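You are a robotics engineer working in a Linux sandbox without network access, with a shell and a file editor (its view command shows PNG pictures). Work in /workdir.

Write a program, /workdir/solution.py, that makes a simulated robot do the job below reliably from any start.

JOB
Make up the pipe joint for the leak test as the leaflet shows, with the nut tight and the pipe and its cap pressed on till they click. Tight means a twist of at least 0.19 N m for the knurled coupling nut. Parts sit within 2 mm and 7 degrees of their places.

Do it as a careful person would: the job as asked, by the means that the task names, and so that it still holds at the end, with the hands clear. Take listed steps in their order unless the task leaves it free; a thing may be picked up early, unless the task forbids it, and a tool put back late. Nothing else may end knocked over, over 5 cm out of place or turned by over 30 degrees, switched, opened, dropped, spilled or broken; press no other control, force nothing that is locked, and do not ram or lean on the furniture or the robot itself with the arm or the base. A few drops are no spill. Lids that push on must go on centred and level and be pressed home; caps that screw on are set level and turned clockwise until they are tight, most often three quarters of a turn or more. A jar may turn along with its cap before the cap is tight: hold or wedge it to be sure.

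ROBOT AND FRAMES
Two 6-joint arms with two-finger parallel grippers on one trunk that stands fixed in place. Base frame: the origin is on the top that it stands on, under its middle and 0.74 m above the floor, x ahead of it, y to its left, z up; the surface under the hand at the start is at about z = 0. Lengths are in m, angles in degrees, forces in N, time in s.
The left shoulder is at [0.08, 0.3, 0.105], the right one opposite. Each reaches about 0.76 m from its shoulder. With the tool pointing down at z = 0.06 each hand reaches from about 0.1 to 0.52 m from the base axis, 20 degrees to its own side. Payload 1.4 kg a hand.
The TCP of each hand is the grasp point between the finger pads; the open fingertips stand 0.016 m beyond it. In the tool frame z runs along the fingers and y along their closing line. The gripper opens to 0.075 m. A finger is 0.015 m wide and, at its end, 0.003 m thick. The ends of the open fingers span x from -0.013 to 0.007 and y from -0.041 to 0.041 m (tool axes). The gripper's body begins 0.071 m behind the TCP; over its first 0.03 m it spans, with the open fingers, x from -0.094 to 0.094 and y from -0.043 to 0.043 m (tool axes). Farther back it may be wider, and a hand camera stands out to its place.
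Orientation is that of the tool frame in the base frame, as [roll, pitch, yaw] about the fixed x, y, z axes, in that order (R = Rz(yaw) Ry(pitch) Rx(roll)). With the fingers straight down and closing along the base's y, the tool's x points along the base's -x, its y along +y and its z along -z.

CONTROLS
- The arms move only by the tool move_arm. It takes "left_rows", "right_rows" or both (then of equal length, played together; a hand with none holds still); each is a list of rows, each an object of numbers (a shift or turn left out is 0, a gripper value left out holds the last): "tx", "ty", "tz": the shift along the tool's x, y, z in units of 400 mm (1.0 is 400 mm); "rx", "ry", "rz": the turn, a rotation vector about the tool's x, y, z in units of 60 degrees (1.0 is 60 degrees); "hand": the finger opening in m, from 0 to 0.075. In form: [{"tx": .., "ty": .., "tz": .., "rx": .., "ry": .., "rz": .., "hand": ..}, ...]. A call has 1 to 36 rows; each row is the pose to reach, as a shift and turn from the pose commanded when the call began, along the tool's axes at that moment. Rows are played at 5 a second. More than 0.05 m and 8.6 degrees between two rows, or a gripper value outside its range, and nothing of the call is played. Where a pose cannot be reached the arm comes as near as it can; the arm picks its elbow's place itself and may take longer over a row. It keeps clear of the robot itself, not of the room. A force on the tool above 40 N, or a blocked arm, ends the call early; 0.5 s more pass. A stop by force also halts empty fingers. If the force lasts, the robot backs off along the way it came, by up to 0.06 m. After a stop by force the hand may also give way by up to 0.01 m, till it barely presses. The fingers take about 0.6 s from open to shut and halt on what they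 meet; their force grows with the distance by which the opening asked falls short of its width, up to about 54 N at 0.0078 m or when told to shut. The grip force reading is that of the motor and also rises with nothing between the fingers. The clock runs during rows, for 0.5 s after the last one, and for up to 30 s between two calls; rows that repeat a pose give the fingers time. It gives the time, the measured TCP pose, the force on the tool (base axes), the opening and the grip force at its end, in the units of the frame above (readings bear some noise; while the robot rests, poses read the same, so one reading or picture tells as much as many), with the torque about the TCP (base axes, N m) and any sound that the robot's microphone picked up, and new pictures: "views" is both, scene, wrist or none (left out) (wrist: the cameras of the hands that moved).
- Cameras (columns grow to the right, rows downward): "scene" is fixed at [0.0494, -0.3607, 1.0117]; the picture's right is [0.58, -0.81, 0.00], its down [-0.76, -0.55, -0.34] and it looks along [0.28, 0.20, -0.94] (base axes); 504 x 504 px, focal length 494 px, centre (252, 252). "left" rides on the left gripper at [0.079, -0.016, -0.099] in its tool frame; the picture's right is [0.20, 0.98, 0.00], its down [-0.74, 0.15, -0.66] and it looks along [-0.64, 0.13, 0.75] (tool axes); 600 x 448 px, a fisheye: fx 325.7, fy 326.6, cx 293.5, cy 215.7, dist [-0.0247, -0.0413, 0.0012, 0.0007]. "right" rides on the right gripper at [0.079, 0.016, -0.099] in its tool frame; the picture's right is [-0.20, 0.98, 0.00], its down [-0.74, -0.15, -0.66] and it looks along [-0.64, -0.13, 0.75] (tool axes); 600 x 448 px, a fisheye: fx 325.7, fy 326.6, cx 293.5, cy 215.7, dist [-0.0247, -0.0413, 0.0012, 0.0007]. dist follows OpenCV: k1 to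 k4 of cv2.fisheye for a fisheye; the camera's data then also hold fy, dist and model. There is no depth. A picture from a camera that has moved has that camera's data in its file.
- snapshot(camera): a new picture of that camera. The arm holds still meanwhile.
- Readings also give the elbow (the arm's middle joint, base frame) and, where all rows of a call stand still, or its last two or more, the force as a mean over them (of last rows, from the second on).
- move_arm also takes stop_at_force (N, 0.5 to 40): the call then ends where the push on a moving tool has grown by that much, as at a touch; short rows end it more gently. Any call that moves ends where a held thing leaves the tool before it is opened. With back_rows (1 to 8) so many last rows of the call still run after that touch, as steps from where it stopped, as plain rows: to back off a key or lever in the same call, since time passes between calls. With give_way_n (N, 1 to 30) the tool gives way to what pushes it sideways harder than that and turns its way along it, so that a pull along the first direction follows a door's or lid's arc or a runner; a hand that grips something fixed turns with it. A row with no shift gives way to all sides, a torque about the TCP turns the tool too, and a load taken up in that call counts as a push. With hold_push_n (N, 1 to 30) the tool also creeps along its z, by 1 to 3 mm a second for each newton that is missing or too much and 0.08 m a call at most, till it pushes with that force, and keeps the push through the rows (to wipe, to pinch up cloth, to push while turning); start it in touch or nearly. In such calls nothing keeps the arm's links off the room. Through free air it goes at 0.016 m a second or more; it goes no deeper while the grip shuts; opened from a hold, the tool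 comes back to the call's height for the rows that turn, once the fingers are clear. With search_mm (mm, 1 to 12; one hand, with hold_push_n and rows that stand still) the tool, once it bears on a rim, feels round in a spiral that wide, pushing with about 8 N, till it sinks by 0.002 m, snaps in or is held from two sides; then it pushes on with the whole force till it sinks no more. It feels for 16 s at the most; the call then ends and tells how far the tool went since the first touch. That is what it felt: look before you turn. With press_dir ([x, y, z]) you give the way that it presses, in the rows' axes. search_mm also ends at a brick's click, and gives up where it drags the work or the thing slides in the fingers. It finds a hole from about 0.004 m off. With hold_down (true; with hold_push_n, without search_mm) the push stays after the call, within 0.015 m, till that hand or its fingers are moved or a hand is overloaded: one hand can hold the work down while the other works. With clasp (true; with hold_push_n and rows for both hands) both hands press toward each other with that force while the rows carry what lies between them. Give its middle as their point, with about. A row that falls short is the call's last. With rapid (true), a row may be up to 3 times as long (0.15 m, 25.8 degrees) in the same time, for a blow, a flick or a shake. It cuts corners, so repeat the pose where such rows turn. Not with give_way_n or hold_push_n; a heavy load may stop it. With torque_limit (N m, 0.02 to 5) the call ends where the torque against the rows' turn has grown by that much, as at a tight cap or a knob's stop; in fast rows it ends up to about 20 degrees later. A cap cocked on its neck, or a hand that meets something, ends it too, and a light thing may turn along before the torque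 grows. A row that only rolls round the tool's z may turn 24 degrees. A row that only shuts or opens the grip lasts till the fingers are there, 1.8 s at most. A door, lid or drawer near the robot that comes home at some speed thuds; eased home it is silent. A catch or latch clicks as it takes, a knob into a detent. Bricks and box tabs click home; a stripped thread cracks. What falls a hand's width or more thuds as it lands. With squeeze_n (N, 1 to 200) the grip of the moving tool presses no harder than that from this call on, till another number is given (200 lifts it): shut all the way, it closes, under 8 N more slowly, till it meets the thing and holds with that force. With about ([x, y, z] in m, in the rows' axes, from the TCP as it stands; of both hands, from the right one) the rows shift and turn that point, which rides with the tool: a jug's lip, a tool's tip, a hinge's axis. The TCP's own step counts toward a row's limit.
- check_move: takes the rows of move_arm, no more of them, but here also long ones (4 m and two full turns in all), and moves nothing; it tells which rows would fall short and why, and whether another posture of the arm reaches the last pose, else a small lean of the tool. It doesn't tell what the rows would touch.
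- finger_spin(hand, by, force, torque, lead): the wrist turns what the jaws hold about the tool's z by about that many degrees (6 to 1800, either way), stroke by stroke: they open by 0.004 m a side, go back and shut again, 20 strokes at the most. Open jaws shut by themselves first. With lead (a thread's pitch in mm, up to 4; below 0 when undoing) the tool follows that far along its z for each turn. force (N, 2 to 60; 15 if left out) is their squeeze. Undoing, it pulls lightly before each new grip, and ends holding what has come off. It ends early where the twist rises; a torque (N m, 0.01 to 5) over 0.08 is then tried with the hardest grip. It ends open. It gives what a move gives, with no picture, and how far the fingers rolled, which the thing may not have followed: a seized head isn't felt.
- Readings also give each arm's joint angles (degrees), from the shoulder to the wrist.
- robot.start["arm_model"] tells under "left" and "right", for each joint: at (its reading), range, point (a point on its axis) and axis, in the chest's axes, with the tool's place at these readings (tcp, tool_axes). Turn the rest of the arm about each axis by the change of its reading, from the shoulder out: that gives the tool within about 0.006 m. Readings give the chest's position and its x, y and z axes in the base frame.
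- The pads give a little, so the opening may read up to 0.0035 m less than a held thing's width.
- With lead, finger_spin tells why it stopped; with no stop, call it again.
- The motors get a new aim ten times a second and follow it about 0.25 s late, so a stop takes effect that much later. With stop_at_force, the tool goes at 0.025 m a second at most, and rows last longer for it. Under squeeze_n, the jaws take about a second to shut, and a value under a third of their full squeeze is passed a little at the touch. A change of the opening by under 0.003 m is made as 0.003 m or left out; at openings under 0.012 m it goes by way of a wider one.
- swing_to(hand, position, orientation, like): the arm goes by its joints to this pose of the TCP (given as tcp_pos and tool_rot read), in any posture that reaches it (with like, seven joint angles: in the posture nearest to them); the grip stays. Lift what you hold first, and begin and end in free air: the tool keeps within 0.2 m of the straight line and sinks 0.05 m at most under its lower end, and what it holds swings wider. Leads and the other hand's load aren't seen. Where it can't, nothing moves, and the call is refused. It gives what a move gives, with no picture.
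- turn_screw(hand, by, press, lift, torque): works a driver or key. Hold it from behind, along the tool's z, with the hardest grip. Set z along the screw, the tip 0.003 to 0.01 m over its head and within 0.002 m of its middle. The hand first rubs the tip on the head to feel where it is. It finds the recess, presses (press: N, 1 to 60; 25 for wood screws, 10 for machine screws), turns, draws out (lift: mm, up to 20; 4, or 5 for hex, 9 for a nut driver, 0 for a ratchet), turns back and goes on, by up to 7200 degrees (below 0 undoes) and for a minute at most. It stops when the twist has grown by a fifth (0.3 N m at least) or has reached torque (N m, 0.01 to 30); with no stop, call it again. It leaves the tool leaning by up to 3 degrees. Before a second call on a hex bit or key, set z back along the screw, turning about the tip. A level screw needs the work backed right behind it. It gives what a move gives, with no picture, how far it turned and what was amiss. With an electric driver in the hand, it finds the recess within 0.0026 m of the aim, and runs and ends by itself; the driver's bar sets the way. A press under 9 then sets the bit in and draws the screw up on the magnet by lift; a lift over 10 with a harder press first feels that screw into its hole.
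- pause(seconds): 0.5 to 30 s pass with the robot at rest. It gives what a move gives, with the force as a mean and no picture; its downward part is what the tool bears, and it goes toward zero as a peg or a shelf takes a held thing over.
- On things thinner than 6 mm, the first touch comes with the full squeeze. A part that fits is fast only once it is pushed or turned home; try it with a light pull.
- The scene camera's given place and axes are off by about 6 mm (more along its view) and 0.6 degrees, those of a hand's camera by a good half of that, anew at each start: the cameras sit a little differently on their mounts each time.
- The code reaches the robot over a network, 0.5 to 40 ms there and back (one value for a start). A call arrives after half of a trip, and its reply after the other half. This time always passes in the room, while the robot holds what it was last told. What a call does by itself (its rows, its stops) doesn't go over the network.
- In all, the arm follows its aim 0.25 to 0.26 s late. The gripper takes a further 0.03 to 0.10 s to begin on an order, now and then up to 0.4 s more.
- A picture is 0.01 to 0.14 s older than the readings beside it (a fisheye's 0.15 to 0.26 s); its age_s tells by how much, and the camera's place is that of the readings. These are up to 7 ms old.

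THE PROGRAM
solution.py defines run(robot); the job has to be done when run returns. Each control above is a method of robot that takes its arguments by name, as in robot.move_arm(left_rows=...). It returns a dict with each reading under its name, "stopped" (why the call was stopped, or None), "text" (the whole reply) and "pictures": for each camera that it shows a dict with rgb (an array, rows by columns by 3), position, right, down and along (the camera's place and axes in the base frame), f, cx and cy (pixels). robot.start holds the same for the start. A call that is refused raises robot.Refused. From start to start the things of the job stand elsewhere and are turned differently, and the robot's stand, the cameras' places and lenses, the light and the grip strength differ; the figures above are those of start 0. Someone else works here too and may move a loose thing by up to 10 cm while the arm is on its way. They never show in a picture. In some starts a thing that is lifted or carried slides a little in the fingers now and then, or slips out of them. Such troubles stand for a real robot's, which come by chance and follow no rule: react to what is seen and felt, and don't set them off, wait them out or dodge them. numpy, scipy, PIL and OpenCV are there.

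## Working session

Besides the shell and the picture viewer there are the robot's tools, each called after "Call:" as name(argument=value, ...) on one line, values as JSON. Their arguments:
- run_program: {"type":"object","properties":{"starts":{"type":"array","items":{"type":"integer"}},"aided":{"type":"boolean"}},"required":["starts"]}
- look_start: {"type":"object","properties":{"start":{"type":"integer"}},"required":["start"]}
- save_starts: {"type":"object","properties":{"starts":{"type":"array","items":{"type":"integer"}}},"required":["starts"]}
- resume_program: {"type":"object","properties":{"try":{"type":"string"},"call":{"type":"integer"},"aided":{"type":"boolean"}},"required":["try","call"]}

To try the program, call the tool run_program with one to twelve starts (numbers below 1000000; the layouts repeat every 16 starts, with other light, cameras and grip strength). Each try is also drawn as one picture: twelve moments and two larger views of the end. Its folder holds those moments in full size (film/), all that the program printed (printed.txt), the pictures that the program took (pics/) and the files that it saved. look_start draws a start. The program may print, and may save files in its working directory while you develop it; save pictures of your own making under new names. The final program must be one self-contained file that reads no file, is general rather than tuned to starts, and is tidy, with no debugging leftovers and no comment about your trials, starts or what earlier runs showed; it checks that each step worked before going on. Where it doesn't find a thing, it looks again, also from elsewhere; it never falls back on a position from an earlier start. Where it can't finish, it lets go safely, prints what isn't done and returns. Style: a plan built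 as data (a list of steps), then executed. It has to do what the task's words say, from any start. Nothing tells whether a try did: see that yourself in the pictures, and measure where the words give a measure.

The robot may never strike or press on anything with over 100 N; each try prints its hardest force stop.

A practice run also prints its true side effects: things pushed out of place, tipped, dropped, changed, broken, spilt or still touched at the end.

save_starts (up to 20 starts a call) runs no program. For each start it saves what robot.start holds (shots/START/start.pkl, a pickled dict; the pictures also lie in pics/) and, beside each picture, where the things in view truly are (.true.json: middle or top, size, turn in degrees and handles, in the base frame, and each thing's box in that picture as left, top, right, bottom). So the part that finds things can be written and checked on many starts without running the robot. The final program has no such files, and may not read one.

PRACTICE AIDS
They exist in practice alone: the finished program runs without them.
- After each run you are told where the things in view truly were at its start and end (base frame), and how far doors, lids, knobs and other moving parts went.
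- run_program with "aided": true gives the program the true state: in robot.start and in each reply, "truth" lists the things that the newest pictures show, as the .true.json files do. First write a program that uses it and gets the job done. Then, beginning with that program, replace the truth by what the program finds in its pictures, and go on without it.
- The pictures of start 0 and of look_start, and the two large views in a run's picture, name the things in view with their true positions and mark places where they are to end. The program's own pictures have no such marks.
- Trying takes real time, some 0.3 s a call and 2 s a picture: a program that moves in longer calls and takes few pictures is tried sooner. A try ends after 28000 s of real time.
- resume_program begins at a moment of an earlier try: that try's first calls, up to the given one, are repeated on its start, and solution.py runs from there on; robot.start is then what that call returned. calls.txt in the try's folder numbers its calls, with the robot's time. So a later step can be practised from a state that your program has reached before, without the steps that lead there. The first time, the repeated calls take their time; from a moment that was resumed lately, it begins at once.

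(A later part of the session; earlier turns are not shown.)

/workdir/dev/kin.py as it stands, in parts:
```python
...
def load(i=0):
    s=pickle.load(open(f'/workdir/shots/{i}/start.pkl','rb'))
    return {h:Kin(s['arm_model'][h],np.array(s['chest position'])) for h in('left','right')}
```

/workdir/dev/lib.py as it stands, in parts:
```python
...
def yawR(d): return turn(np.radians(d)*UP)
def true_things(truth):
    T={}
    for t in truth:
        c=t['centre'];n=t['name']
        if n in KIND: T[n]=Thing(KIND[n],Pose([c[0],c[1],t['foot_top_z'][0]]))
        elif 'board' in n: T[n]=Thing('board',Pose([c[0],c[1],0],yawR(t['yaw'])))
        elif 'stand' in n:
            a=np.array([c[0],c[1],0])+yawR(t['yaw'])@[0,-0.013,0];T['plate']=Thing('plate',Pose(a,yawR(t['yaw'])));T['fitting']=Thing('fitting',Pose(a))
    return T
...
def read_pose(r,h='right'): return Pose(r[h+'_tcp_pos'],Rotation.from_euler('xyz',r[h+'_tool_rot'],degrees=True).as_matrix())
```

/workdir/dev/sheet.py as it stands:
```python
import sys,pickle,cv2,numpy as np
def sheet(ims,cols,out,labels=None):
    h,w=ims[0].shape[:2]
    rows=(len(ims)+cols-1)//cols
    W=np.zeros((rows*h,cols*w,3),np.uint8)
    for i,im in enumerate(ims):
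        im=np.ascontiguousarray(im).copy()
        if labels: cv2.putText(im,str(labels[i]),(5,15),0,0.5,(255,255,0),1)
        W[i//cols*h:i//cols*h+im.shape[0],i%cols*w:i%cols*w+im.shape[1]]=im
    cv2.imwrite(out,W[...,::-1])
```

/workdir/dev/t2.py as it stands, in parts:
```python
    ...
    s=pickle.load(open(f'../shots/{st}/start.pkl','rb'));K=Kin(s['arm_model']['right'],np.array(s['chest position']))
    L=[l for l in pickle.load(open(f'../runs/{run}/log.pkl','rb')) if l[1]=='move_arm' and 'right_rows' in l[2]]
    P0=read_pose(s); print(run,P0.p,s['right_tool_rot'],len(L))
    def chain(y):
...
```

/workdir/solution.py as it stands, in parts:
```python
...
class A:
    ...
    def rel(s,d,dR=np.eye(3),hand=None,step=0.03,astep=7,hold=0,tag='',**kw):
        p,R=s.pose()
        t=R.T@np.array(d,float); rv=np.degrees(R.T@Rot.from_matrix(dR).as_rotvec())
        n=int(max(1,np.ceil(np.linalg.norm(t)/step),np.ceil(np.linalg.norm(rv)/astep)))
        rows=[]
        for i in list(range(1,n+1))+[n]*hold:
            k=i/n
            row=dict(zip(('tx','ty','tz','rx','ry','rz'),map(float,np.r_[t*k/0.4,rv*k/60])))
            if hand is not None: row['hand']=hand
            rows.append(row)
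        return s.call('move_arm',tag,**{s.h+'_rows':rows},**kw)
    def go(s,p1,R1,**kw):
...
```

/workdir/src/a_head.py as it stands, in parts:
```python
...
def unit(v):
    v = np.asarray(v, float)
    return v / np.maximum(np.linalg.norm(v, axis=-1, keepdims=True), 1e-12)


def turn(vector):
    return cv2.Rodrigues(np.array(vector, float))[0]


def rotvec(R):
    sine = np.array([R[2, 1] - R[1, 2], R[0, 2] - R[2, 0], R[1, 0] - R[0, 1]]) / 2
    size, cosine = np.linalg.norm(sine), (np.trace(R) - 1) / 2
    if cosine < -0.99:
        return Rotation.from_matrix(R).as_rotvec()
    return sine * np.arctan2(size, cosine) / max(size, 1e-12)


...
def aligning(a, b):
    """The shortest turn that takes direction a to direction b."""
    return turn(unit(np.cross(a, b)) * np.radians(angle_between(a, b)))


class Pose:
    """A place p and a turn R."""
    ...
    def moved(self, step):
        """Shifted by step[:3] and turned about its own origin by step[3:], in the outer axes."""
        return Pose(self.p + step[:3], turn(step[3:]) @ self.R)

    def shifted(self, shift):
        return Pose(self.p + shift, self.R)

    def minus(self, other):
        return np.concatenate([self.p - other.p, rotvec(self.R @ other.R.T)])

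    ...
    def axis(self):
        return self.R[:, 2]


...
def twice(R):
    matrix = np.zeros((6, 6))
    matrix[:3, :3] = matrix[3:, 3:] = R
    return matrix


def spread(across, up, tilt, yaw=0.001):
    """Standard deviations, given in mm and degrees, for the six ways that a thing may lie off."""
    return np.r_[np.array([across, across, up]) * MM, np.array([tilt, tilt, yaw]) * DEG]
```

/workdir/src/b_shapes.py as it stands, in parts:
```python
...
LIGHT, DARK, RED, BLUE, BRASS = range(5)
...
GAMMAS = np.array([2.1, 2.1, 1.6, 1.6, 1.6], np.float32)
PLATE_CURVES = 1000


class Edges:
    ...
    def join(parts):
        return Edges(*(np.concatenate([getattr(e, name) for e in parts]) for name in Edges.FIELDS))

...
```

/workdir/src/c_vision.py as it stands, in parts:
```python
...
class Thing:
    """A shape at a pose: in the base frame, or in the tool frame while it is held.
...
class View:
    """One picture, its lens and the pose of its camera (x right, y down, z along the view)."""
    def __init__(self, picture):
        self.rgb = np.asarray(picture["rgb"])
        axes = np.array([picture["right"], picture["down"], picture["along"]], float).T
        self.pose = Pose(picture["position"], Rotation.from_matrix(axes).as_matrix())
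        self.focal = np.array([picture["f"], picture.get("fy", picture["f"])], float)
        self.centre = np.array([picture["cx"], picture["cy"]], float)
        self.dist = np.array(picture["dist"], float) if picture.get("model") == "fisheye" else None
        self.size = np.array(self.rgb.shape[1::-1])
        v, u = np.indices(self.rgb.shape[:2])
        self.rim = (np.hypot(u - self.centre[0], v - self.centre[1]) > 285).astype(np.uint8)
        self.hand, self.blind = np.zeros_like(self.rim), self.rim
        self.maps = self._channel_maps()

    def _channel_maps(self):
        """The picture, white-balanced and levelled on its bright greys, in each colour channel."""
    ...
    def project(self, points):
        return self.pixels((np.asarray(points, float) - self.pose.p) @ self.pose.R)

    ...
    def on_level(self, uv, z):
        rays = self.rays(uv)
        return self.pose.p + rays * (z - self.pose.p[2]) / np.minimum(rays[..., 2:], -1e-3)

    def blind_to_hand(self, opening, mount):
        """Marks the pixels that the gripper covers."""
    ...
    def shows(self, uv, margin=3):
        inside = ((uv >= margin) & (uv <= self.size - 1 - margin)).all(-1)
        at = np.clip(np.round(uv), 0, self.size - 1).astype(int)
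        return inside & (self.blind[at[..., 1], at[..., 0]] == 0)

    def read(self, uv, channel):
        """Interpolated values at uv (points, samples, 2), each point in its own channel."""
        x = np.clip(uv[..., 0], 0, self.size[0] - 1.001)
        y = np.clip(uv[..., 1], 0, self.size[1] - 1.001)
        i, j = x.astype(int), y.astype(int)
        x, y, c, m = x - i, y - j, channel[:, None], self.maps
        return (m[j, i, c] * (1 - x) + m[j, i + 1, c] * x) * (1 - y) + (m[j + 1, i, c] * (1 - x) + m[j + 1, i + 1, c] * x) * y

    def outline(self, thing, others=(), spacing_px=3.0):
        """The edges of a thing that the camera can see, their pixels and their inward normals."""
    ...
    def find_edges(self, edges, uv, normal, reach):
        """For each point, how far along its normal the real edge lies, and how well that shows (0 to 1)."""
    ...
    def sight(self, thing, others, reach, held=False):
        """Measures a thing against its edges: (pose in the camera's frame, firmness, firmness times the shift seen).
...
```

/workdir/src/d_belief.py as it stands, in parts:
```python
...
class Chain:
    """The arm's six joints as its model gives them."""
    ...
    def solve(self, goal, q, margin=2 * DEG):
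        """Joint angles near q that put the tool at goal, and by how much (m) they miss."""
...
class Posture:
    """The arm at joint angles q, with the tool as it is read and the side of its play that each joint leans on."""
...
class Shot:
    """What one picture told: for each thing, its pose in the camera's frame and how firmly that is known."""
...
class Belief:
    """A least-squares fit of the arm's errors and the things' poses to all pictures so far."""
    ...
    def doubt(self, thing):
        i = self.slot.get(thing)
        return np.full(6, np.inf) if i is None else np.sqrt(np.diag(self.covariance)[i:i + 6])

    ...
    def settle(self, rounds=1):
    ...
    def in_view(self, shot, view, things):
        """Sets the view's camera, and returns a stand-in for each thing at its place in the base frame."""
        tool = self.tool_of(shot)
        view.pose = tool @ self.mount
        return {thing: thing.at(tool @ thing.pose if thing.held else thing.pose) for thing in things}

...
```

View /workdir/pics/all.png

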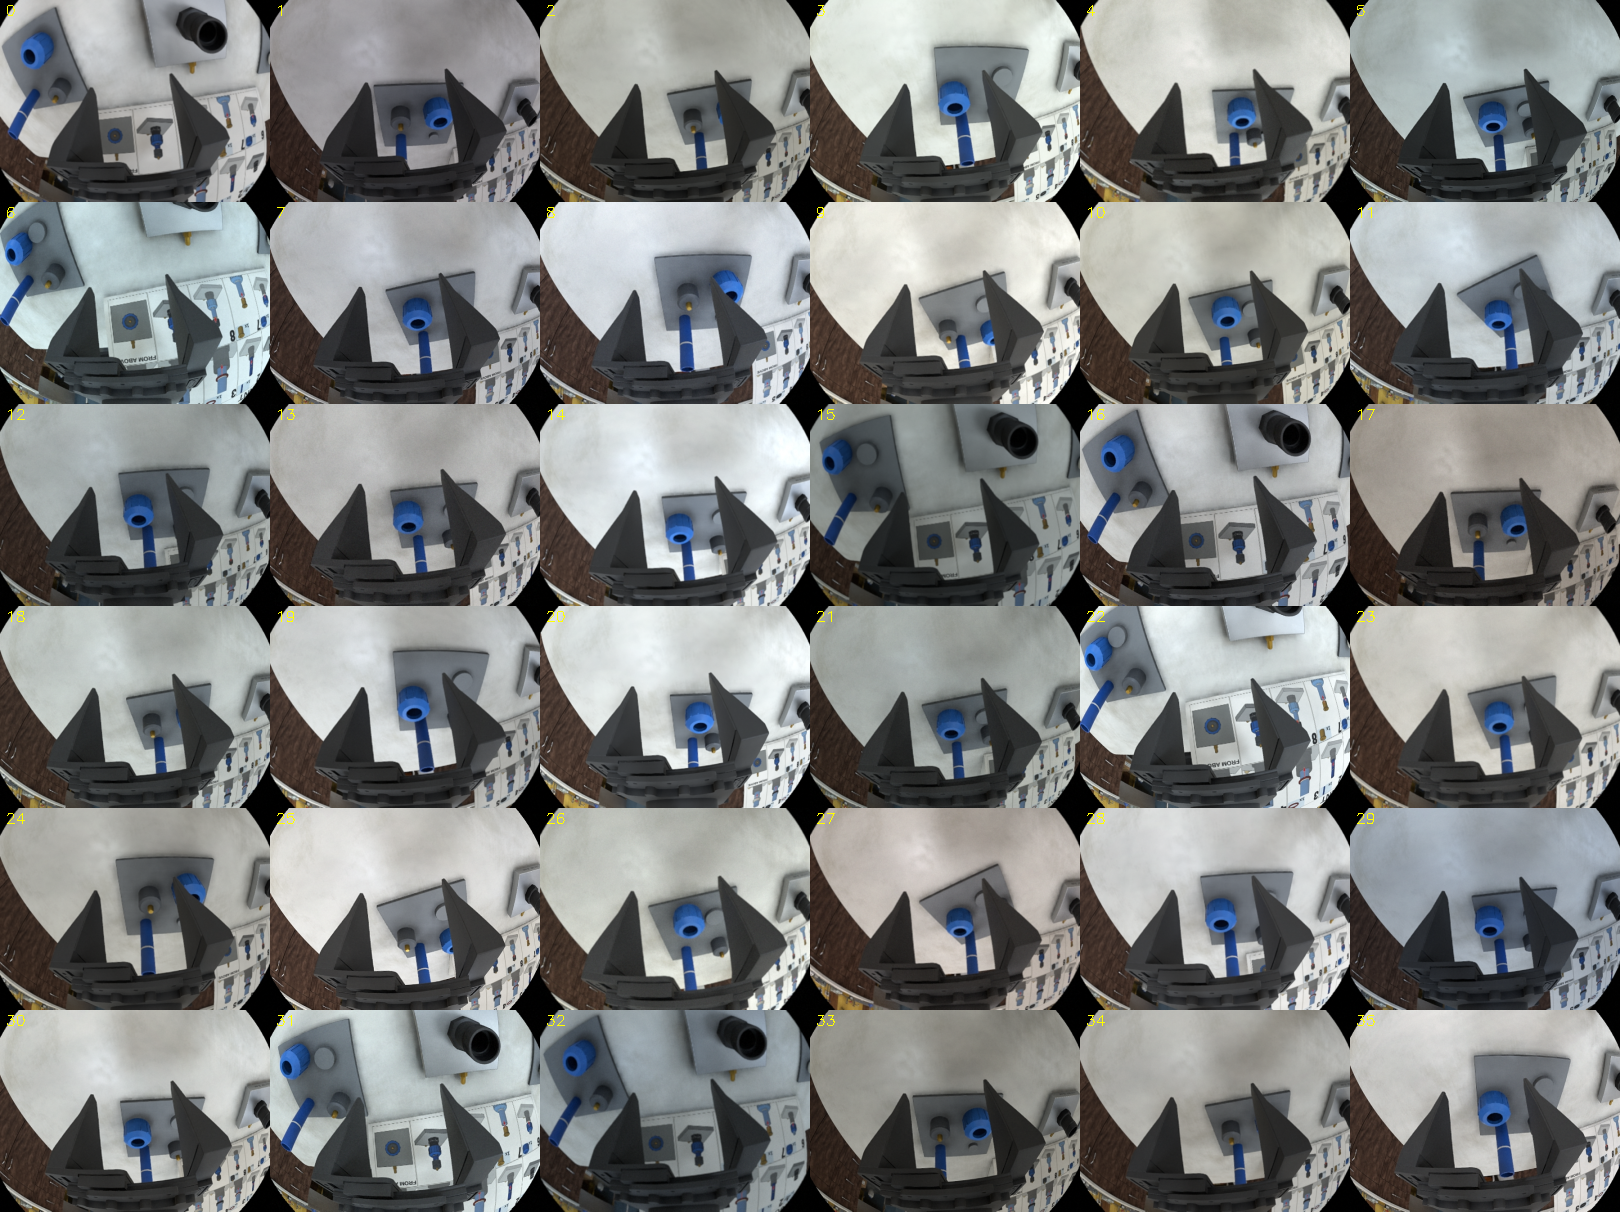

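```bash
cd /workdir/src; cat >> c_vision.py <<'E'

    def gradients(self, blur):
        """Each channel's slope along the columns and rows, blurred and taken against the light there."""
        if blur not in self._gradients:
            maps = cv2.GaussianBlur(self.maps, (0, 0), blur)
            light = np.maximum(maps[..., LIGHT:LIGHT + 1], 1e-6) ** (1 / GAMMAS[LIGHT])
            level = GAMMAS * np.maximum(light, 0.15) ** (GAMMAS - 1) / (blur * (1 - (self.rim | self.hand))[..., None] + 1e-9)
            self._gradients[blur] = [np.gradient(maps, axis=axis) / level for axis in (1, 0)]
        return self._gradients[blur]

    def scan(self, kind, middle, radius, height, yaws=(0,), blur=1.5, others=(), count=4):
        """The upright poses within radius of middle whose outlines follow the picture's edges best."""
        self.blind = self.rim | self.hand
        along_u, along_v = self.gradients(blur)
        cell, found = 0.04, []
        cells = cell * np.arange(-np.ceil(radius / cell - 0.5), np.ceil(radius / cell - 0.5) + 0.5)
        for x, y in ((x, y) for x in cells for y in cells if np.hypot(x, y) < radius + 0.7 * cell):
            place = np.array([middle[0] + x, middle[1] + y, height])
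            distance = np.linalg.norm(place - self.pose.p)
            if distance > SIGHT or not self.shows(self.project(place), -40):
                continue
            steps = np.linspace(-cell / 2, cell / 2, int(cell * self.focal[0] / distance / blur) + 2)
            shifts = np.stack(np.meshgrid(steps, steps), -1).reshape(-1, 2)
            for yaw in yaws:
                pose = Pose(place, turn(yaw * UP))
                edges, uv, normal = self.outline(Thing(kind, pose), others, 2 + 2 * blur)
                if len(uv) < 8:
                    continue
                rates = np.stack([(self.project(edges.point + MM * e) - uv) / MM for e in np.eye(3)[:2]])
                at = np.clip(np.round(uv + np.tensordot(shifts, rates, 1)), 0, self.size - 1).astype(int)
                where = at[..., 1], at[..., 0], edges.channel
                slope = along_u[where] * normal[:, 0] + along_v[where] * normal[:, 1]
                score = np.clip(slope / CONTRAST[edges.channel], -0.5, 1).sum(1) / (len(uv) + 12)
                found.append((score.max(), pose.shifted(np.r_[shifts[score.argmax()], 0])))
        best = []
        for _, pose in sorted(found, key=lambda f: -f[0]):
            if len(best) < count and all(np.linalg.norm(pose.minus(b) * [1, 1, 1, 0, 0, 0.03]) > 0.008 for b in best):
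                best.append(pose)
        return best

    def refine(self, thing, reaches, others=()):
        """Draws one thing onto the edges with the camera held fixed."""
        for reach in reaches:
            sighting = self.sight(thing, others, reach, thing.held)
            if sighting is None:
                return
            A = np.vstack([sighting[1] @ twice(self.pose.R.T), thing.firmness])
            b = np.r_[sighting[2], thing.firmness @ thing.expected.minus(thing.pose)]
            thing.pose = thing.pose.moved(np.linalg.lstsq(A, b, rcond=None)[0])
E
python - <<'E'
s=open('/workdir/src/c_vision.py').read()
s=s.replace('''        self.maps = self._channel_maps()
''','''        self.maps, self._gradients = self._channel_maps(), {}
''')
open('/workdir/src/c_vision.py','w').write(s)
s=open('/workdir/src/b_shapes.py').read()
s=s.replace('''PLATE_CURVES = 1000
''','''CONTRAST = np.array([0.03, 0.03, 0.05, 0.05, 0.04])
PLATE_CURVES = 1000
SIGHT = 0.5
''')
open('/workdir/src/b_shapes.py','w').write(s)
s=open('/workdir/dev/lib.py').read()
s=s.replace("T['plate']=Thing('plate',Pose(a,yawR(t['yaw'])));T['fitting']=Thing('fitting',Pose(a))","T['stand']=Thing('stand',Pose(a,yawR(t['yaw'])))")
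open('/workdir/dev/lib.py','w').write(s)
E
cd ../dev; cat > t4.py <<'E'
from lib import *
import time
run=sys.argv[1]
st=int(run.split('start')[1])%16
s=pickle.load(open(f'../shots/{st}/start.pkl','rb'));C=Chain(s['arm_model']['right'],np.array(s['chest position']))
L=pickle.load(open(f'../runs/{run}/log.pkl','rb'))
B=None;lean=np.zeros(6);qp=None;T={};known={};tips=Thing('fingertips',Pose(),held=True)
for i,l in enumerate(L):
    r=l[3];T.update(true_things(r.get('truth',[])))
    if 'right_joint angles' not in r: continue
    q=np.radians(r['right_joint angles'])[JOINTS]
    if qp is not None: lean=np.clip(lean+(q-qp)/(.25*DEG),-1,1)
    qp=q
    if 'right' not in r.get('pictures',{}) or l[0] in('fing',''): continue
    t0=time.time()
    v=View(r['pictures']['right'])
    if B is None: B=Belief(read_pose(r).inv()@v.pose)
    shot=Shot(Posture(C,q,lean,v.pose@B.given_mount.inv()),SLACK)
    if not B.shots: B.fit(shot,v,[tips],(16,12,8,6,4,3,2,2))
    v.blind_to_hand(r['right_opening'],B.mount);B.in_view(shot,v,())
    pre=v.pose
    new=[]
    for n,t in T.items():
        if n in known or np.linalg.norm(t.pose.p[:2]-shot.posture.tool.p[:2])>(0.2 if i>13 else .1): continue
        big=t.kind in('stand','board')
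        yaws=np.arange(0,180 if t.kind=='board' else 90,6)*DEG if big else (0,)
        c=[]
        for p in v.scan(t.kind,t.pose.p,0.06,t.pose.p[2],yaws,4 if big else 1.5):
            th=Thing(t.kind,p,spread(30,20 if not known else 5,5 if not known else 1,10 if big else .001));v.refine(th,(14,10,7,5,3,2,2) if big else (5,3,2,2));c.append(th)
        if not c: continue
        b=max(c,key=lambda t:t.match);print('   find',n,[round(t.match,2) for t in c],(b.pose.p-t.pose.p)*1000)
        if b.match<0.6: continue
        th=Thing(t.kind,Pose([*b.pose.p[:2],t.pose.p[2]],aligning(b.pose.axis,UP)@b.pose.R),spread(100,.3,.1,20 if big else .001));known[n]=th
        B.things.append(th);shot.sightings[th]=v.sight(b,(),2)
        if shot not in B.shots: B.shots.append(shot)
        B.settle(3)
    B.fit(shot,v,list(known.values())+[tips],(12,8,5,3,2,2) if len(B.shots)<14 else (6,4,3,2,2))
    print(i,l[0][:5],'pred err',v.pose.minus(pre)*[1e3,1e3,1e3,57,57,57],'slack',shot.slack*[1e3,1e3,1e3,57,57,57],' '.join('%.2f'%t.match for t in known.values()),'%.1fs'%(time.time()-t0))
print(B.errors[:18]/DEG,B.errors[18:]*([1e3,1e3,1e3,57,57,57]*2))
P=np.array([t.pose.p[:2] for t in known.values()]);Q=np.array([T[n].pose.p[:2] for n in known])
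a,b=P-P.mean(0),Q-Q.mean(0);th=np.arctan2((a[:,0]*b[:,1]-a[:,1]*b[:,0]).sum(),(a*b).sum())
for n,e in zip(known,a@turn(th*UP)[:2,:2].T-b): print(n,e*1000,B.doubt(known[n])[:3]*1000)
E
python t4.py 004_start1
```

```text
   find stand [0.77, 0.78, 0.77, 0.46] [18.38 14.45  2.66]
1 stand pred err [-6.32 -7.5   6.05 -3.78  1.8   0.63] slack [ 0.    0.    0.01 -0.01  0.    0.  ] 0.78 0.6s
2 stand pred err [-1.22 -3.26  1.12  0.15  0.22  1.31] slack [ 0.05 -0.01  0.05  0.    0.01  0.03] 0.81 0.1s
3 stand pred err [-1.98 -2.8   1.96  0.05  0.49  0.75] slack [ 0.25  0.01  0.06 -0.02  0.05  0.02] 0.86 0.1s
4 stand pred err [-0.61 -0.52 -1.17 -0.01 -0.28  0.25] slack [-0.03 -0.13 -0.24 -0.01 -0.08  0.06] 0.81 0.1s
5 stand pred err [-1.27 -0.45 -0.78 -0.08  0.01  0.3 ] slack [-0.04  0.17 -0.34 -0.06 -0.02  0.13] 0.83 0.1s
6 stand pred err [-0.38 -0.57  0.28  0.03  0.12  0.04] slack [-0.17 -0.31  0.1   0.04  0.03  0.  ] 0.82 0.1s
7 stand pred err [-0.7  -0.84 -0.31 -0.06 -0.01  0.09] slack [-0.   -0.44 -0.15  0.   -0.01 -0.03] 0.76 0.1s
8 stand pred err [ 0.07 -0.99 -0.09 -0.   -0.12 -0.03] slack [-0.02 -0.35  0.09  0.01 -0.05  0.  ] 0.80 0.1s
9 stand pred err [ 0.44 -0.3  -0.14 -0.03 -0.04 -0.09] slack [ 0.17 -0.38 -0.06 -0.02 -0.05 -0.03] 0.77 0.1s
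10 stand pred err [ 0.55 -0.83 -0.3  -0.01 -0.04  0.09] slack [-0.01 -0.67 -0.24  0.02 -0.01 -0.05] 0.78 0.1s
11 stand pred err [-0.18 -1.81  0.19  0.05  0.4  -0.17] slack [ 0.13 -1.02 -0.08  0.05  0.14 -0.06] 0.82 0.1s
12 stand pred err [-0.88 -0.17  0.64 -0.08  0.31  0.13] slack [ 0.01  0.16  0.24 -0.05  0.13  0.05] 0.80 0.1s
13 stand pred err [-4.33 -1.69 -5.42  0.06 -1.04  0.45] slack [-0.19  0.59 -0.73 -0.02 -0.23  0.11] 0.40 0.1s
14 stand pred err [ 1.21 -0.07  0.96 -0.09  0.09 -0.11] slack [-0.13 -0.43  0.32 -0.05  0.01  0.03] 0.82 0.1s
   find rubber seal [1.0, 0.09, 0.11, 0.11] [ -6.89 -11.39   0.94]
   find thrust ring [0.32, 0.25, 0.24, 0.19] [ 57.93 -21.39  -0.71]
   find grip ring [1.0, 0.18, 0.24, 0.26] [ -6.93 -12.31   1.17]
   find pipe liner [1.0, 0.35, 0.31, 0.22] [ -6.41 -11.28   0.28]
   find ring board [0.99, 0.5, 0.37, 0.47] [ -6.93 -12.18   0.9 ]
15 rb pred err [-0.46  3.87 -1.25  0.14  0.14 -0.57] slack [-0.38 -0.07 -0.2   0.04  0.04 -0.11] 0.88 1.00 1.00 1.00 0.99 0.8s
   find thrust ring [0.33, 0.32, 0.51] [-10.01 -22.19  -2.04]
16 rubbe pred err [ 0.43  0.12  0.03 -0.16  0.05  0.07] slack [ 0.17  0.35  0.03 -0.1   0.05 -0.02] 0.91 0.80 1.00 0.94 1.00 0.2s
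   find thrust ring [0.34, 0.39, 0.24] [62.77 -4.08 -0.97]
17 rubbe pred err [ 0.06  0.59 -0.04 -0.03 -0.01  0.  ] slack [-0.17  0.44  0.01 -0.03  0.01  0.02] 0.00 0.84 1.00 0.89 0.99 0.2s
   find thrust ring [0.31, 0.31, 0.36, 0.5] [-42.02  28.09   1.59]
18 rubbe pred err [ 0.16  1.73 -0.48 -0.16  0.24  0.09] slack [-0.67  0.9  -0.27 -0.08  0.1   0.11] 0.00 0.79 0.82 0.94 0.91 0.2s
   find thrust ring [0.72, 0.37, 0.14, 0.23] [-5.79 -8.51 -2.11]
19 grip  pred err [ 0.56  0.08  0.39  0.24 -0.17  0.13] slack [ 0.36 -0.02  0.33  0.16 -0.09  0.07] 0.00 0.81 1.00 1.00 1.00 0.71 0.3s
20 grip  pred err [ 0.24 -0.03  0.56  0.17 -0.08  0.  ] slack [ 0.08 -0.24  0.38  0.1   0.01 -0.01] 0.00 0.81 1.00 1.00 1.00 0.72 0.2s
21 grip  pred err [ 0.36  0.04 -0.18 -0.07  0.05  0.03] slack [ 0.23  0.04 -0.18 -0.04  0.04  0.04] 0.00 0.74 0.94 0.97 1.00 0.68 0.2s
22 thrus pred err [-0.81  0.02 -0.18  0.09 -0.13 -0.09] slack [-0.57 -0.15  0.02  0.06 -0.1  -0.02] 0.00 0.92 1.00 0.99 0.99 0.78 0.2s
23 thrus pred err [-0.71 -0.53  0.2   0.04 -0.14 -0.11] slack [-0.34 -0.62  0.29  0.04 -0.11 -0.07] 0.00 0.89 1.00 1.00 0.99 0.78 0.2s
24 thrus pred err [-0.82  0.58  0.24 -0.07  0.03 -0.05] slack [-0.81  0.43  0.07 -0.06  0.01 -0.02] 0.00 0.77 0.84 0.97 0.89 0.67 0.2s
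25 pipe  pred err [-0.06  0.19 -0.25  0.08 -0.08  0.04] slack [-0.13  0.17 -0.05  0.07 -0.09  0.03] 0.00 0.90 1.00 1.00 1.00 0.70 0.2s
26 pipe  pred err [-0.01 -0.19  0.18  0.15 -0.1  -0.01] slack [-0.01 -0.23  0.38  0.13 -0.08 -0.01] 0.00 0.58 1.00 1.00 1.00 0.83 0.2s
27 pipe  pred err [ 0.04  0.45  0.4  -0.05 -0.   -0.07] slack [ 0.1   0.32  0.24 -0.04 -0.01 -0.06] 0.00 0.73 0.98 0.88 1.00 0.76 0.2s
28 rb pred err [0.37 0.61 0.68 0.12 0.01 0.15] slack [0.12 0.7  0.54 0.08 0.03 0.08] 0.82 1.00 1.00 0.98 0.98 0.76 0.2s
29 stand pred err [ 1.58  1.59  0.4  -0.21 -0.01 -0.29] slack [ 0.74  0.38  0.33 -0.12 -0.07 -0.21] 0.81 1.00 1.00 0.84 1.00 0.58 0.2s
   find marked pipe [0.99, 0.65, 0.7, 0.43] [-11.79  -7.04   1.7 ]
   find knurled coupling nut [0.97, 0.97, 0.19, 0.16] [-11.05  -5.83   0.64]
   find push-on cap [0.86, 0.4, 0.26, 0.31] [-11.81  -5.82   0.44]
   find coupling board [0.95, 0.46, 0.64, 0.95] [-10.59  -6.88  -0.08]
30 cb pred err [ 0.81 -1.27 -0.09  0.13  0.2  -0.07] slack [-0.01 -0.36 -0.13 -0.02  0.1  -0.07] 0.73 0.00 0.00 0.00 0.00 0.00 0.99 0.98 0.85 1.00 1.1s
31 cb pred err [ 0.28 -0.53  0.59  0.05  0.16 -0.08] slack [-0.3  -0.43  0.18  0.03  0.12 -0.09] 0.00 0.00 0.00 0.00 0.00 0.00 1.00 0.99 0.97 1.00 0.2s
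32 cb pred err [-0.01  0.11  0.16 -0.03 -0.02  0.06] slack [ 0.1   0.18  0.17 -0.02 -0.    0.06] 0.00 0.00 0.00 0.00 0.00 0.00 0.89 0.92 0.92 0.97 0.2s
33 cb pred err [-0.28 -0.03 -0.27  0.13  0.18  0.06] slack [-0.31  0.15 -0.39  0.07  0.13  0.06] 0.00 0.00 0.00 0.00 0.00 0.00 1.00 0.98 0.93 1.00 0.2s
34 cb pred err [-0.5  -0.66 -0.31  0.24  0.16 -0.22] slack [-0.66 -0.33 -0.37  0.13  0.1  -0.21] 0.61 0.00 0.00 0.00 0.00 0.00 1.00 0.99 0.86 1.00 0.2s
35 cb pred err [-0.06 -0.63  0.07  0.09 -0.    0.16] slack [ 0.07 -0.23  0.    0.06 -0.01  0.15] 0.00 0.00 0.00 0.00 0.00 0.00 0.98 0.95 0.93 1.00 0.2s
36 cb pred err [ 0.63  0.44  0.02  0.04 -0.09 -0.05] slack [ 0.64  0.36  0.04  0.03 -0.07 -0.01] 0.00 0.00 0.00 0.00 0.00 0.00 0.96 0.00 0.00 1.00 0.2s
37 stand pred err [ 1.14  0.28 -0.27 -0.01 -0.08  0.13] slack [ 0.48  0.31 -0.16  0.   -0.1   0.09] 0.81 1.00 1.00 0.86 1.00 0.53 0.00 0.92 0.00 1.00 0.3s
[ 0.   -0.05 -0.32  4.18  2.03 -3.35  0.    0.07  0.13  0.51  0.34  0.   -0.1  -0.06 -0.03 -0.05 -0.03 -0.03] [12.    0.   -7.55 -0.31 -1.35 -0.   -1.15 -5.05  0.58 -0.14 -0.05 -0.42]
stand [-0.74 -0.43] [0.37 0.37 0.19]
rubber seal [0.14 0.39] [0.31 0.36 0.14]
grip ring [0.15 0.08] [0.34 0.42 0.15]
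pipe liner [0.17 0.18] [0.35 0.41 0.15]
ring board [-0.18 -0.16] [0.34 0.4  0.15]
thrust ring [0.1  0.35] [0.34 0.39 0.16]
marked pipe [ 0.45 -0.5 ] [0.56 0.41 0.21]
knurled coupling nut [-0.17 -0.28] [0.46 0.34 0.17]
push-on cap [-0.16  0.16] [0.51 0.36 0.19]
coupling board [0.25 0.22] [0.52 0.39 0.21]
```

```bash
cd /workdir/dev; sed -i 's/^    print(i,l\[0\]/    if i in (3,15,16,22,25,33): IM.append(overlay(v,[t.at(t.pose) for t in known.values()],k=1.35,gamma=.6,box=(0,0,600,330)))\n&/; s/^B=None/IM=[];B=None/' t4.py; echo "sheet(IM,2,'../pics/o.png')" >> t4.py; python t4.py 004_start1 >/dev/null
```

```text
(no output)
```

View /workdir/pics/o.png

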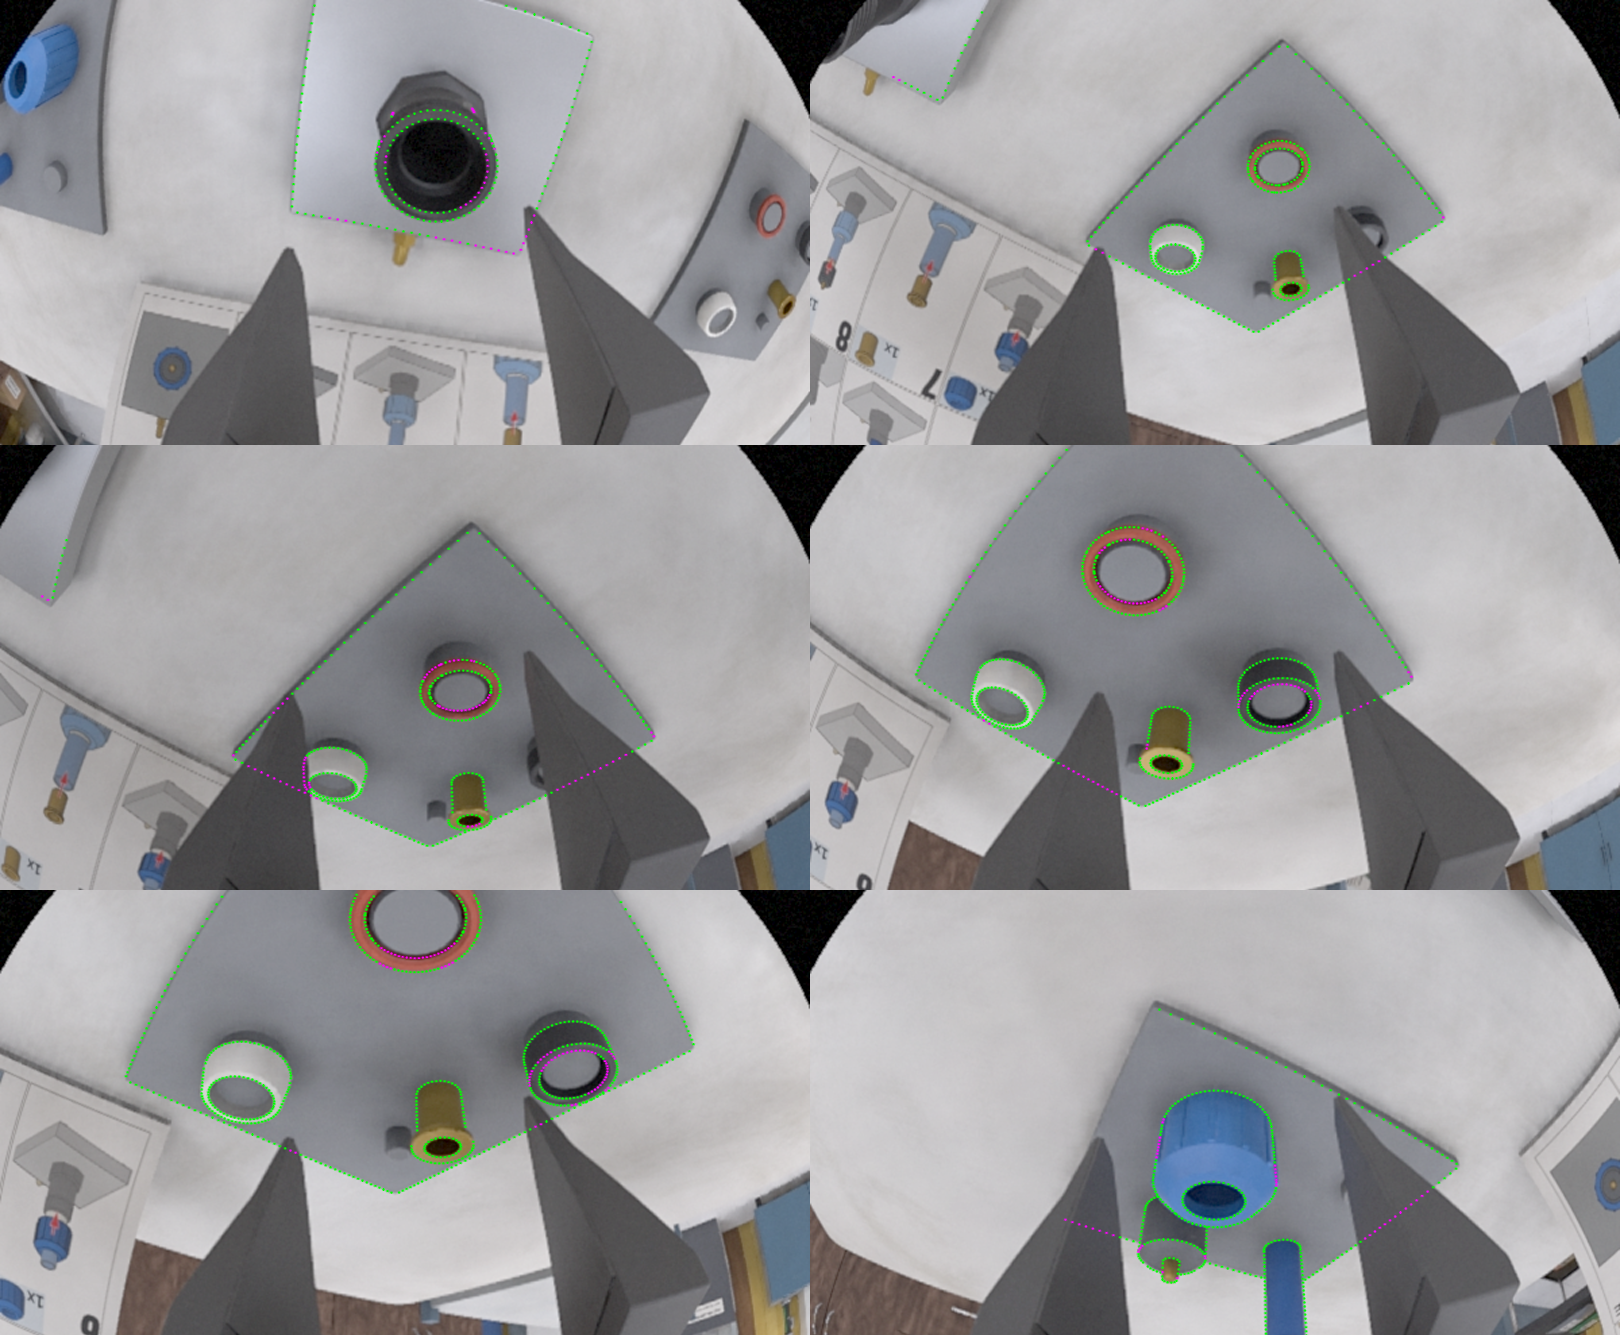

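```bash
cd /workdir/src; cat > e_hand.py <<'E'


# ---------------------------------------------------------------- moving the hand

WIDE = 0.075
ROW_SHIFT, ROW_TURN = 0.4, 60 * DEG


class Trouble(Exception):
    """A step that did not work."""


def facing(heading, tilt):
    """The tool's turn with the fingers down, leaning outward by tilt along a heading (degrees)."""
    return turn(heading * DEG * UP) @ turn([0, -tilt * DEG, 0]) @ np.diag([-1.0, 1, -1])


def between(a, b, step, turn_step=7 * DEG):
    """Poses in even steps from a (left out) to b."""
    change = b.minus(a)
    count = int(max(1, np.ceil(np.linalg.norm(change[:3]) / step), np.ceil(np.linalg.norm(change[3:]) / turn_step)))
    return [a.moved(change * k / count) for k in range(1, count + 1)]


class Hand:
    """The right hand, moved in true base coordinates."""

    def __init__(self, robot):
        self.robot = robot
        self.chain = Chain(robot.start["arm_model"]["right"], np.array(robot.start["chest position"]))
        self.q, self.lean, self.sounds = None, np.zeros(6), ""
        self.note(robot.start)
        self.belief = Belief(self.read.inv() @ View(robot.start["pictures"]["right"]).pose)

    def note(self, reply):
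        q = np.radians(reply["right_joint angles"])[JOINTS]
        if self.q is not None:
            self.lean = np.clip(self.lean + (q - self.q) / (0.25 * DEG), -1, 1)
        self.q = q
        self.read = Pose(reply["right_tcp_pos"], Rotation.from_euler("xyz", reply["right_tool_rot"], degrees=True).as_matrix())
        self.force, self.torque = np.array(reply["right_ft_force"]), np.array(reply["right_ft_torque"])
        self.opening, self.stopped, self.text = reply["right_opening"], reply.get("stopped"), reply.get("text", "")
        self.picture = reply.get("pictures", {}).get("right")

    def call(self, control, **arguments):
        self.note(getattr(self.robot, control)(**arguments))

    def error(self, posture):
        """Takes a read pose to the true one; near the last picture, also by what only that picture showed."""
        error = posture.error(self.belief.errors)
        if not self.belief.shots:
            return error
        last = self.belief.shots[-1]
        nearness = np.exp(-np.sum((posture.tool.minus(last.posture.tool) / np.repeat([0.08, 0.35], 3)) ** 2))
        return (error @ posture.tool).moved(nearness * last.slack) @ posture.tool.inv()

    @property
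    def tool(self):
        return self.error(Posture(self.chain, self.q, self.lean, self.read)) @ self.read

    def reading_at(self, goal, q=None):
        """What the pose will read with the tool truly at goal, the joint angles there, and how far they miss."""
        q = self.q if q is None else q
        read, miss = goal, 0.0
        for _ in range(3):
            read = self.error(Posture(self.chain, q, self.lean, read)).inv() @ goal
            q, miss = self.chain.solve(read, q)
        return read, q, miss

    def heading_of(self, place):
        return float(np.degrees(np.arctan2(*(place - self.chain.points[0])[1::-1])))

    def play(self, poses, opening=None, **options):
        """Runs through read poses, as shifts and turns from where the tool reads now."""
        for first in range(0, len(poses), 36):
            origin = self.read if first == 0 else poses[first - 1]
            rows = []
            for pose in poses[first:first + 36]:
                local = origin.inv() @ pose
                values = np.r_[local.p / ROW_SHIFT, rotvec(local.R) / ROW_TURN]
                rows.append(dict(zip(("tx", "ty", "tz", "rx", "ry", "rz"), values.tolist())))
                if opening is not None:
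                    rows[-1]["hand"] = float(np.clip(opening, 0, WIDE))
            self.call("move_arm", right_rows=rows, **options)
            if self.stopped:
                break

    def move(self, *goals, step=0.035, rest=1, **options):
        """Goes in straight lines through true poses, and rests for so many rows at the last."""
        poses, q = [self.read], self.q
        for goal in goals:
            read, q, _ = self.reading_at(goal, q)
            poses += between(poses[-1], read, step)
        self.play(poses[1:] + poses[-1:] * rest, **options)

    def shift(self, shift, **options):
        self.move(self.tool.shifted(shift), **options)

    def grip(self, opening, rows=4, **options):
        self.play([self.read] * rows, opening, **options)

    def shot(self):
        """A picture from where the hand rests, and a Shot to hold what it shows."""
        picture = self.picture or self.robot.snapshot(camera="right")["pictures"]["right"]
        self.picture = None
        view = View(picture)
        shot = Shot(Posture(self.chain, self.q, self.lean, view.pose @ self.belief.given_mount.inv()), SLACK)
        view.blind_to_hand(self.opening, self.belief.mount)
        self.belief.in_view(shot, view, ())
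        return shot, view
E
cat > f_scene.py <<'E'


# ---------------------------------------------------------------- finding the things

REACHES = (12, 8, 5, 3, 2, 2)
BOARD_TOP = 0.008


class Scene:
    """The things by name, kept in step with the pictures."""

    def __init__(self, hand):
        self.hand, self.belief = hand, hand.belief
        self.things = {}
        self.fingertips = Thing("fingertips", Pose(), held=True)
        self.shot = self.view = None

    def __getitem__(self, name):
        return self.things[name]

    def put(self, name, thing):
        self.things[name] = thing
        return thing

    def pose_of(self, name):
        thing = self.things[name]
        return self.hand.tool @ thing.pose if thing.held else thing.pose

    def look(self):
        self.shot, self.view = self.hand.shot()
        self.refit()

    def refit(self, reaches=REACHES):
        things = list(self.things.values()) + [self.fingertips] * (self.hand.opening > WIDE - MM)
        self.belief.fit(self.shot, self.view, things, reaches)

    def stand_ins(self, but=None):
        placed = self.belief.in_view(self.shot, self.view, self.things.values())
        return [placed[thing] for name, thing in self.things.items() if name != but]

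    def candidates(self, name, kind, middle, radius, heights, doubt):
        """Fits of a shape near middle in the last picture, the best first."""
        others, flat = self.stand_ins(but=name), not isinstance(SHAPES[kind], Turned)
        yaws = np.arange(0, 90 if kind == "stand" else 180, 6) * DEG if flat else (0,)
        rough = flat or kind == "fitting"
        fits = []
        for height in heights:
            for pose in self.view.scan(kind, middle, radius, height, yaws, 4 if rough else 1.5, others):
                fits.append(Thing(kind, pose, doubt))
                self.view.refine(fits[-1], (14, 10, 7, 5, 3, 2, 2) if rough else (5, 3, 2, 2), others)
        return sorted(fits, key=lambda fit: -fit.support * fit.match / (fit.support + 15))

    def adopt(self, name, fit, height, doubt):
        """Takes a fit in the last picture for the thing, which stands upright at about that height."""
        upright = Pose(np.r_[fit.pose.p[:2], height], aligning(fit.pose.axis, UP) @ fit.pose.R)
        thing = self.put(name, Thing(fit.kind, upright, doubt))
        self.belief.things.append(thing)
        self.shot.sightings[thing] = self.view.sight(fit, self.stand_ins(but=name), 2)
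        self.belief.settle(3)
        self.refit((4, 3, 2, 2))

    def ahead(self):
        """The middle of the stretch of table that the last picture shows."""
        return self.view.on_level(self.view.centre - [0, 50], 0.0)

    def find_stand(self):
        for fitting in self.candidates("stand", "fitting", self.ahead(), 0.2, [0], spread(30, 20, 5))[:2]:
            fits = self.candidates("stand", "stand", fitting.pose.p, 0.01, [fitting.pose.p[2]], spread(30, 20, 5, 10))
            if fits and fits[0].match > 0.55 and fits[0].support > 60:
                self.adopt("stand", fits[0], 0.0, spread(100, 0.3, 0.1, 20))
                return True
        return False

    def find_board(self, name):
        fits = self.candidates(name, "board", self.ahead(), 0.12, [0], spread(30, 10, 2, 10))
        if fits and fits[0].match > 0.7 and fits[0].support > 50:
            self.adopt(name, fits[0], 0.0, spread(100, 0.3, 0.1, 20))
        return name in self.things

    def find_part(self, name, middle, radius):
        fits = self.candidates(name, name, middle, radius, [0.012], spread(20, 6, 0.5))
        if fits and fits[0].match > 0.6 and fits[0].support > 25:
            self.adopt(name, fits[0], 0.012, spread(100, 6, 0.3))
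        return name in self.things
E
cd ..; cat > dev/build.py <<'E'
import glob,sys
src=''.join(open(f).read() for f in sorted(glob.glob('/workdir/src/[a-z]_*.py')))
open('/workdir/dev/sol.py','w').write(src)
if len(sys.argv)>1 and sys.argv[1]=='final': open('/workdir/solution.py','w').write(src)
else:
    open('/workdir/solution.py','w').write(f'''import sys
sys.path.insert(0,'/workdir/dev')
def run(robot):
    import harness
    harness.main(robot,{sys.argv[1]!r},{sys.argv[2:]!r})
''')
E
cat > dev/harness.py <<'E'
import sys,os,pickle,time,traceback,importlib,re
import numpy as np, cv2
import sol
from sol import *
np.set_printoptions(precision=2,suppress=True,linewidth=200)
LOG=None
def say(*a):
    print(*a,file=LOG,flush=True)
U=np.array([1e3,1e3,1e3,1/DEG,1/DEG,1/DEG])
class Rec:
    def __init__(s,robot,n=0):
        s.robot=robot;s.start=robot.start;s.Refused=robot.Refused;s.n=n;s.truth={};s.log=[];s.keep(robot.start)
    def keep(s,r):
        for t in r.get('truth',[]) or []: s.truth[t['name']]=t
    def __getattr__(s,name):
        f=getattr(s.robot,name)
        def call(**kw):
            s.n+=1;r=f(**kw);s.keep(r)
            rr=dict(r);rr['pictures']={k:{a:b for a,b in v.items() if a!='rgb'} for k,v in r.get('pictures',{}).items()}
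            s.log.append((s.n,name,kw,rr))
            o={k:v for k,v in kw.items() if not k.endswith('rows')};rows=kw.get('right_rows')
            extra=' | '.join(l for l in r.get('text','').split('\n') if l and not re.match(r'(t:|left_|right_|chest|pict|Pict|truth)',l))
            say(f'#{s.n}',name,len(rows) if rows else '',o,('hand %.4f'%rows[-1]['hand']) if rows and 'hand' in rows[-1] else '','t',r.get('t'),r.get('right_tcp_pos'),'F',r.get('right_ft_force'),'T',r.get('right_ft_torque'),'o',r.get('right_opening'),r.get('right_gripper_force'),extra[:400])
            return r
        return call
REC=None
def truth(name):
    for k,t in REC.truth.items():
        if k.endswith(name) or (name=='liner' and 'liner' in k): return '%s c=%s tilt=%s z=%s size=%s'%(name,np.array(t['centre'])*1e3,t.get('tilt'),np.array(t.get('foot_top_z',0))*1e3,np.array(t['size'])*1e3)
def draw(scene,tag):
    v=scene.view;k=1.5
    im=cv2.resize((255*(v.rgb/255.)**.7).astype(np.uint8),None,fx=k,fy=k,interpolation=cv2.INTER_CUBIC)
    P=scene.belief.in_view(scene.shot,v,scene.things.values())
    for t,p in P.items():
        v.blind=v.rim if t.held else v.rim|v.hand
        e,uv,n=v.outline(p,P.values())
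        if len(e)<2: continue
        s,w=v.find_edges(e,uv,n,2)
        for u,ss,ww in zip(uv,s,w):
            cv2.circle(im,tuple(np.round(((u+.5)*k-.5)*16).astype(int)),8,(0,255,0) if ww>0.2 and abs(ss)<1 else (255,0,255),-1,cv2.LINE_AA,4)
    cv2.putText(im,f'{REC.n} {tag}',(5,20),0,.6,(255,255,0),2)
    cv2.imwrite(f'ov_{REC.n:03d}.jpg',im[:520,:,::-1],[cv2.IMWRITE_JPEG_QUALITY,90])
def report(scene,tag=''):
    say('   look',tag,'slack',scene.shot.slack*U,' '.join(f'{n}:{t.match:.2f}/{t.support:.0f}' for n,t in scene.things.items() if t.support>0))
    draw(scene,tag)
def checkpoint(state,tag):
    h=state.hand;r=h.robot;h.robot=None;v=state.scene.view;state.scene.view=None
    pickle.dump((state,REC.n,REC.truth),open(f'cp_{tag}.pkl','wb'));h.robot=r;state.scene.view=v
    say('== checkpoint',tag,'call',REC.n);print('checkpoint',tag,REC.n)
def restore(path):
    state,REC.n,REC.truth=pickle.load(open('/workdir/runs/'+path,'rb'));state.hand.robot=REC;return state
def main(robot,script,args):
    global LOG,REC
    LOG=open('log.txt','w');REC=Rec(robot)
    try:
        name,_,fn=script.partition('.')
        getattr(importlib.import_module(name),fn or 'run')(REC,*args)
    except Exception:
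        say(traceback.format_exc());print(traceback.format_exc()[-600:])
    pickle.dump((robot.start,REC.log),open('log.pkl','wb'))
E
cat > dev/x1.py <<'E'
from harness import *
import harness as H
class St: pass
def station(hand,heading,r,z,tilt):
    return Pose(np.r_[hand.chain.points[0][:2]+r*np.array([np.cos(heading*DEG),np.sin(heading*DEG)]),z],facing(heading,tilt))
def over(hand,c,back,z,tilt,dh=0):
    h=hand.heading_of(c)+dh
    return Pose([c[0]-back*np.cos(h*DEG),c[1]-back*np.sin(h*DEG),z],facing(h,tilt))
def look(s,tag=''):
    s.scene.look();report(s.scene,tag)
def survey(robot):
    s=St();s.hand=hand=Hand(robot);s.scene=sc=Scene(hand)
    look(s,'start');say('mount',hand.belief.errors[24:]*U,sc.fingertips.match)
    h0=hand.heading_of(hand.tool.p)
    hand.move(station(hand,h0,0.21,0.19,10),station(hand,17,0.2,0.19,8),views='wrist');look(s)
    say(sc.find_stand());report(sc)
    c=sc['stand'].pose.p
    for back,z,t,dh in ((0.03,0.16,10,0),(0.02,0.15,28,0),(0.02,0.15,15,35)):
        hand.move(over(hand,c,back,z,t,dh),views='wrist');look(s)
    for b,h,r,names in (('ring board',50,0.34,('seal','thrust ring','grip ring','liner')),('coupling board',-27,0.25,('pipe','nut','cap'))):
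        hand.move(station(hand,h,r,0.18,15),views='wrist');look(s)
        say(sc.find_board(b))
        for dh in (0,8,-8):
            if dh: hand.move(station(hand,h+dh,r,0.17,15),views='wrist');look(s)
            for n in names:
                if n not in sc.things: say(n,sc.find_part(n,sc[b].pose.p,0.11))
            report(sc)
            if dh and all(n in sc.things for n in names): break
    for n,t in sc.things.items(): say(n,t.pose.p*1e3,hand.belief.doubt(t)*U,truth(n))
    say(hand.belief.errors[:18]/DEG)
    return s
def grasp_pose(hand,axis_point,tilt,dh=0,depth=0.012):
    R=facing(hand.heading_of(axis_point)+dh,tilt);return Pose(axis_point-R@[0,0,depth],R)
def servo(s,goal_fn,tol=0.7,n=4,tag=''):
    for i in range(n):
        look(s,tag);e=goal_fn().minus(s.hand.tool)*U;say('   err',e)
        if np.abs(e[:3]).max()<tol: break
        s.hand.move(goal_fn(),views='wrist')
def hold(s,name,at):
    sc=s.scene;hand=s.hand;local=hand.tool.inv()@sc[name].pose
    ax=unit(local.axis*[1,0,1]);g=local(at*UP)*[1,0,1]
    R=aligning(local.axis,ax)@local.R
    sc.put(name,Thing(name,Pose(g-ax*at,R),np.r_[np.array([1.5,.3,1.5])*MM,np.array([.5,3,.5])*DEG],held=True,pivot=g))
def put_pose(s,name,foot,dh=0,axis=UP):
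    hand=s.hand;loc=s.scene[name].pose
    tilt=np.degrees(np.arctan2(-loc.axis[0],-loc.axis[2]))
    R=facing(hand.heading_of(foot)+dh,tilt);R=aligning(R@loc.axis,axis)@R
    return Pose(foot-R@loc.p,R)
def run(robot):
    s=survey(robot);hand,sc=s.hand,s.scene
    checkpoint(s,'survey')
    g=lambda:grasp_pose(hand,sc['pipe'].pose(0.1*UP),25,depth=0.004)
    hand.move(g().shifted(g().R@[0,0,-0.05]),views='wrist');look(s)
    hand.move(g(),views='wrist',step=0.015);servo(s,g,1.0)
    hand.grip(0,squeeze_n=40);hold(s,'pipe',0.1);look(s,'gripped');say(truth('pipe'))
    hand.shift(0.05*UP,step=0.008,views='wrist');look(s,'lifted');say(truth('pipe'),sc.pose_of('pipe').p*1e3,sc['pipe'].pose.axis)
    p=lambda z:put_pose(s,'pipe',sc['stand'].pose(z*UP))
    hand.move(Pose(np.r_[hand.tool.p[:2]*.5+p(.11).p[:2]*.5-[.03,0],p(.11).p[2]],hand.tool.R),p(.11),views='wrist');look(s)
    hand.move(p(.092),views='wrist');servo(s,lambda:p(.092));say(truth('pipe'),truth('stand'))
    checkpoint(s,'pipe_over')
    for z in (.08,.072,.066,.06,.05,.04,.03):
        hand.move(p(z),step=0.004,views='wrist');look(s,str(z));say('   ',(sc['stand'].pose.inv()@sc.pose_of('pipe')).p*1e3,truth('pipe'))
        if sc.pose_of('pipe').p[2]>z+0.008: break
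    checkpoint(s,'pipe_end')
E
python dev/build.py x1
```

```text
(no output)
```

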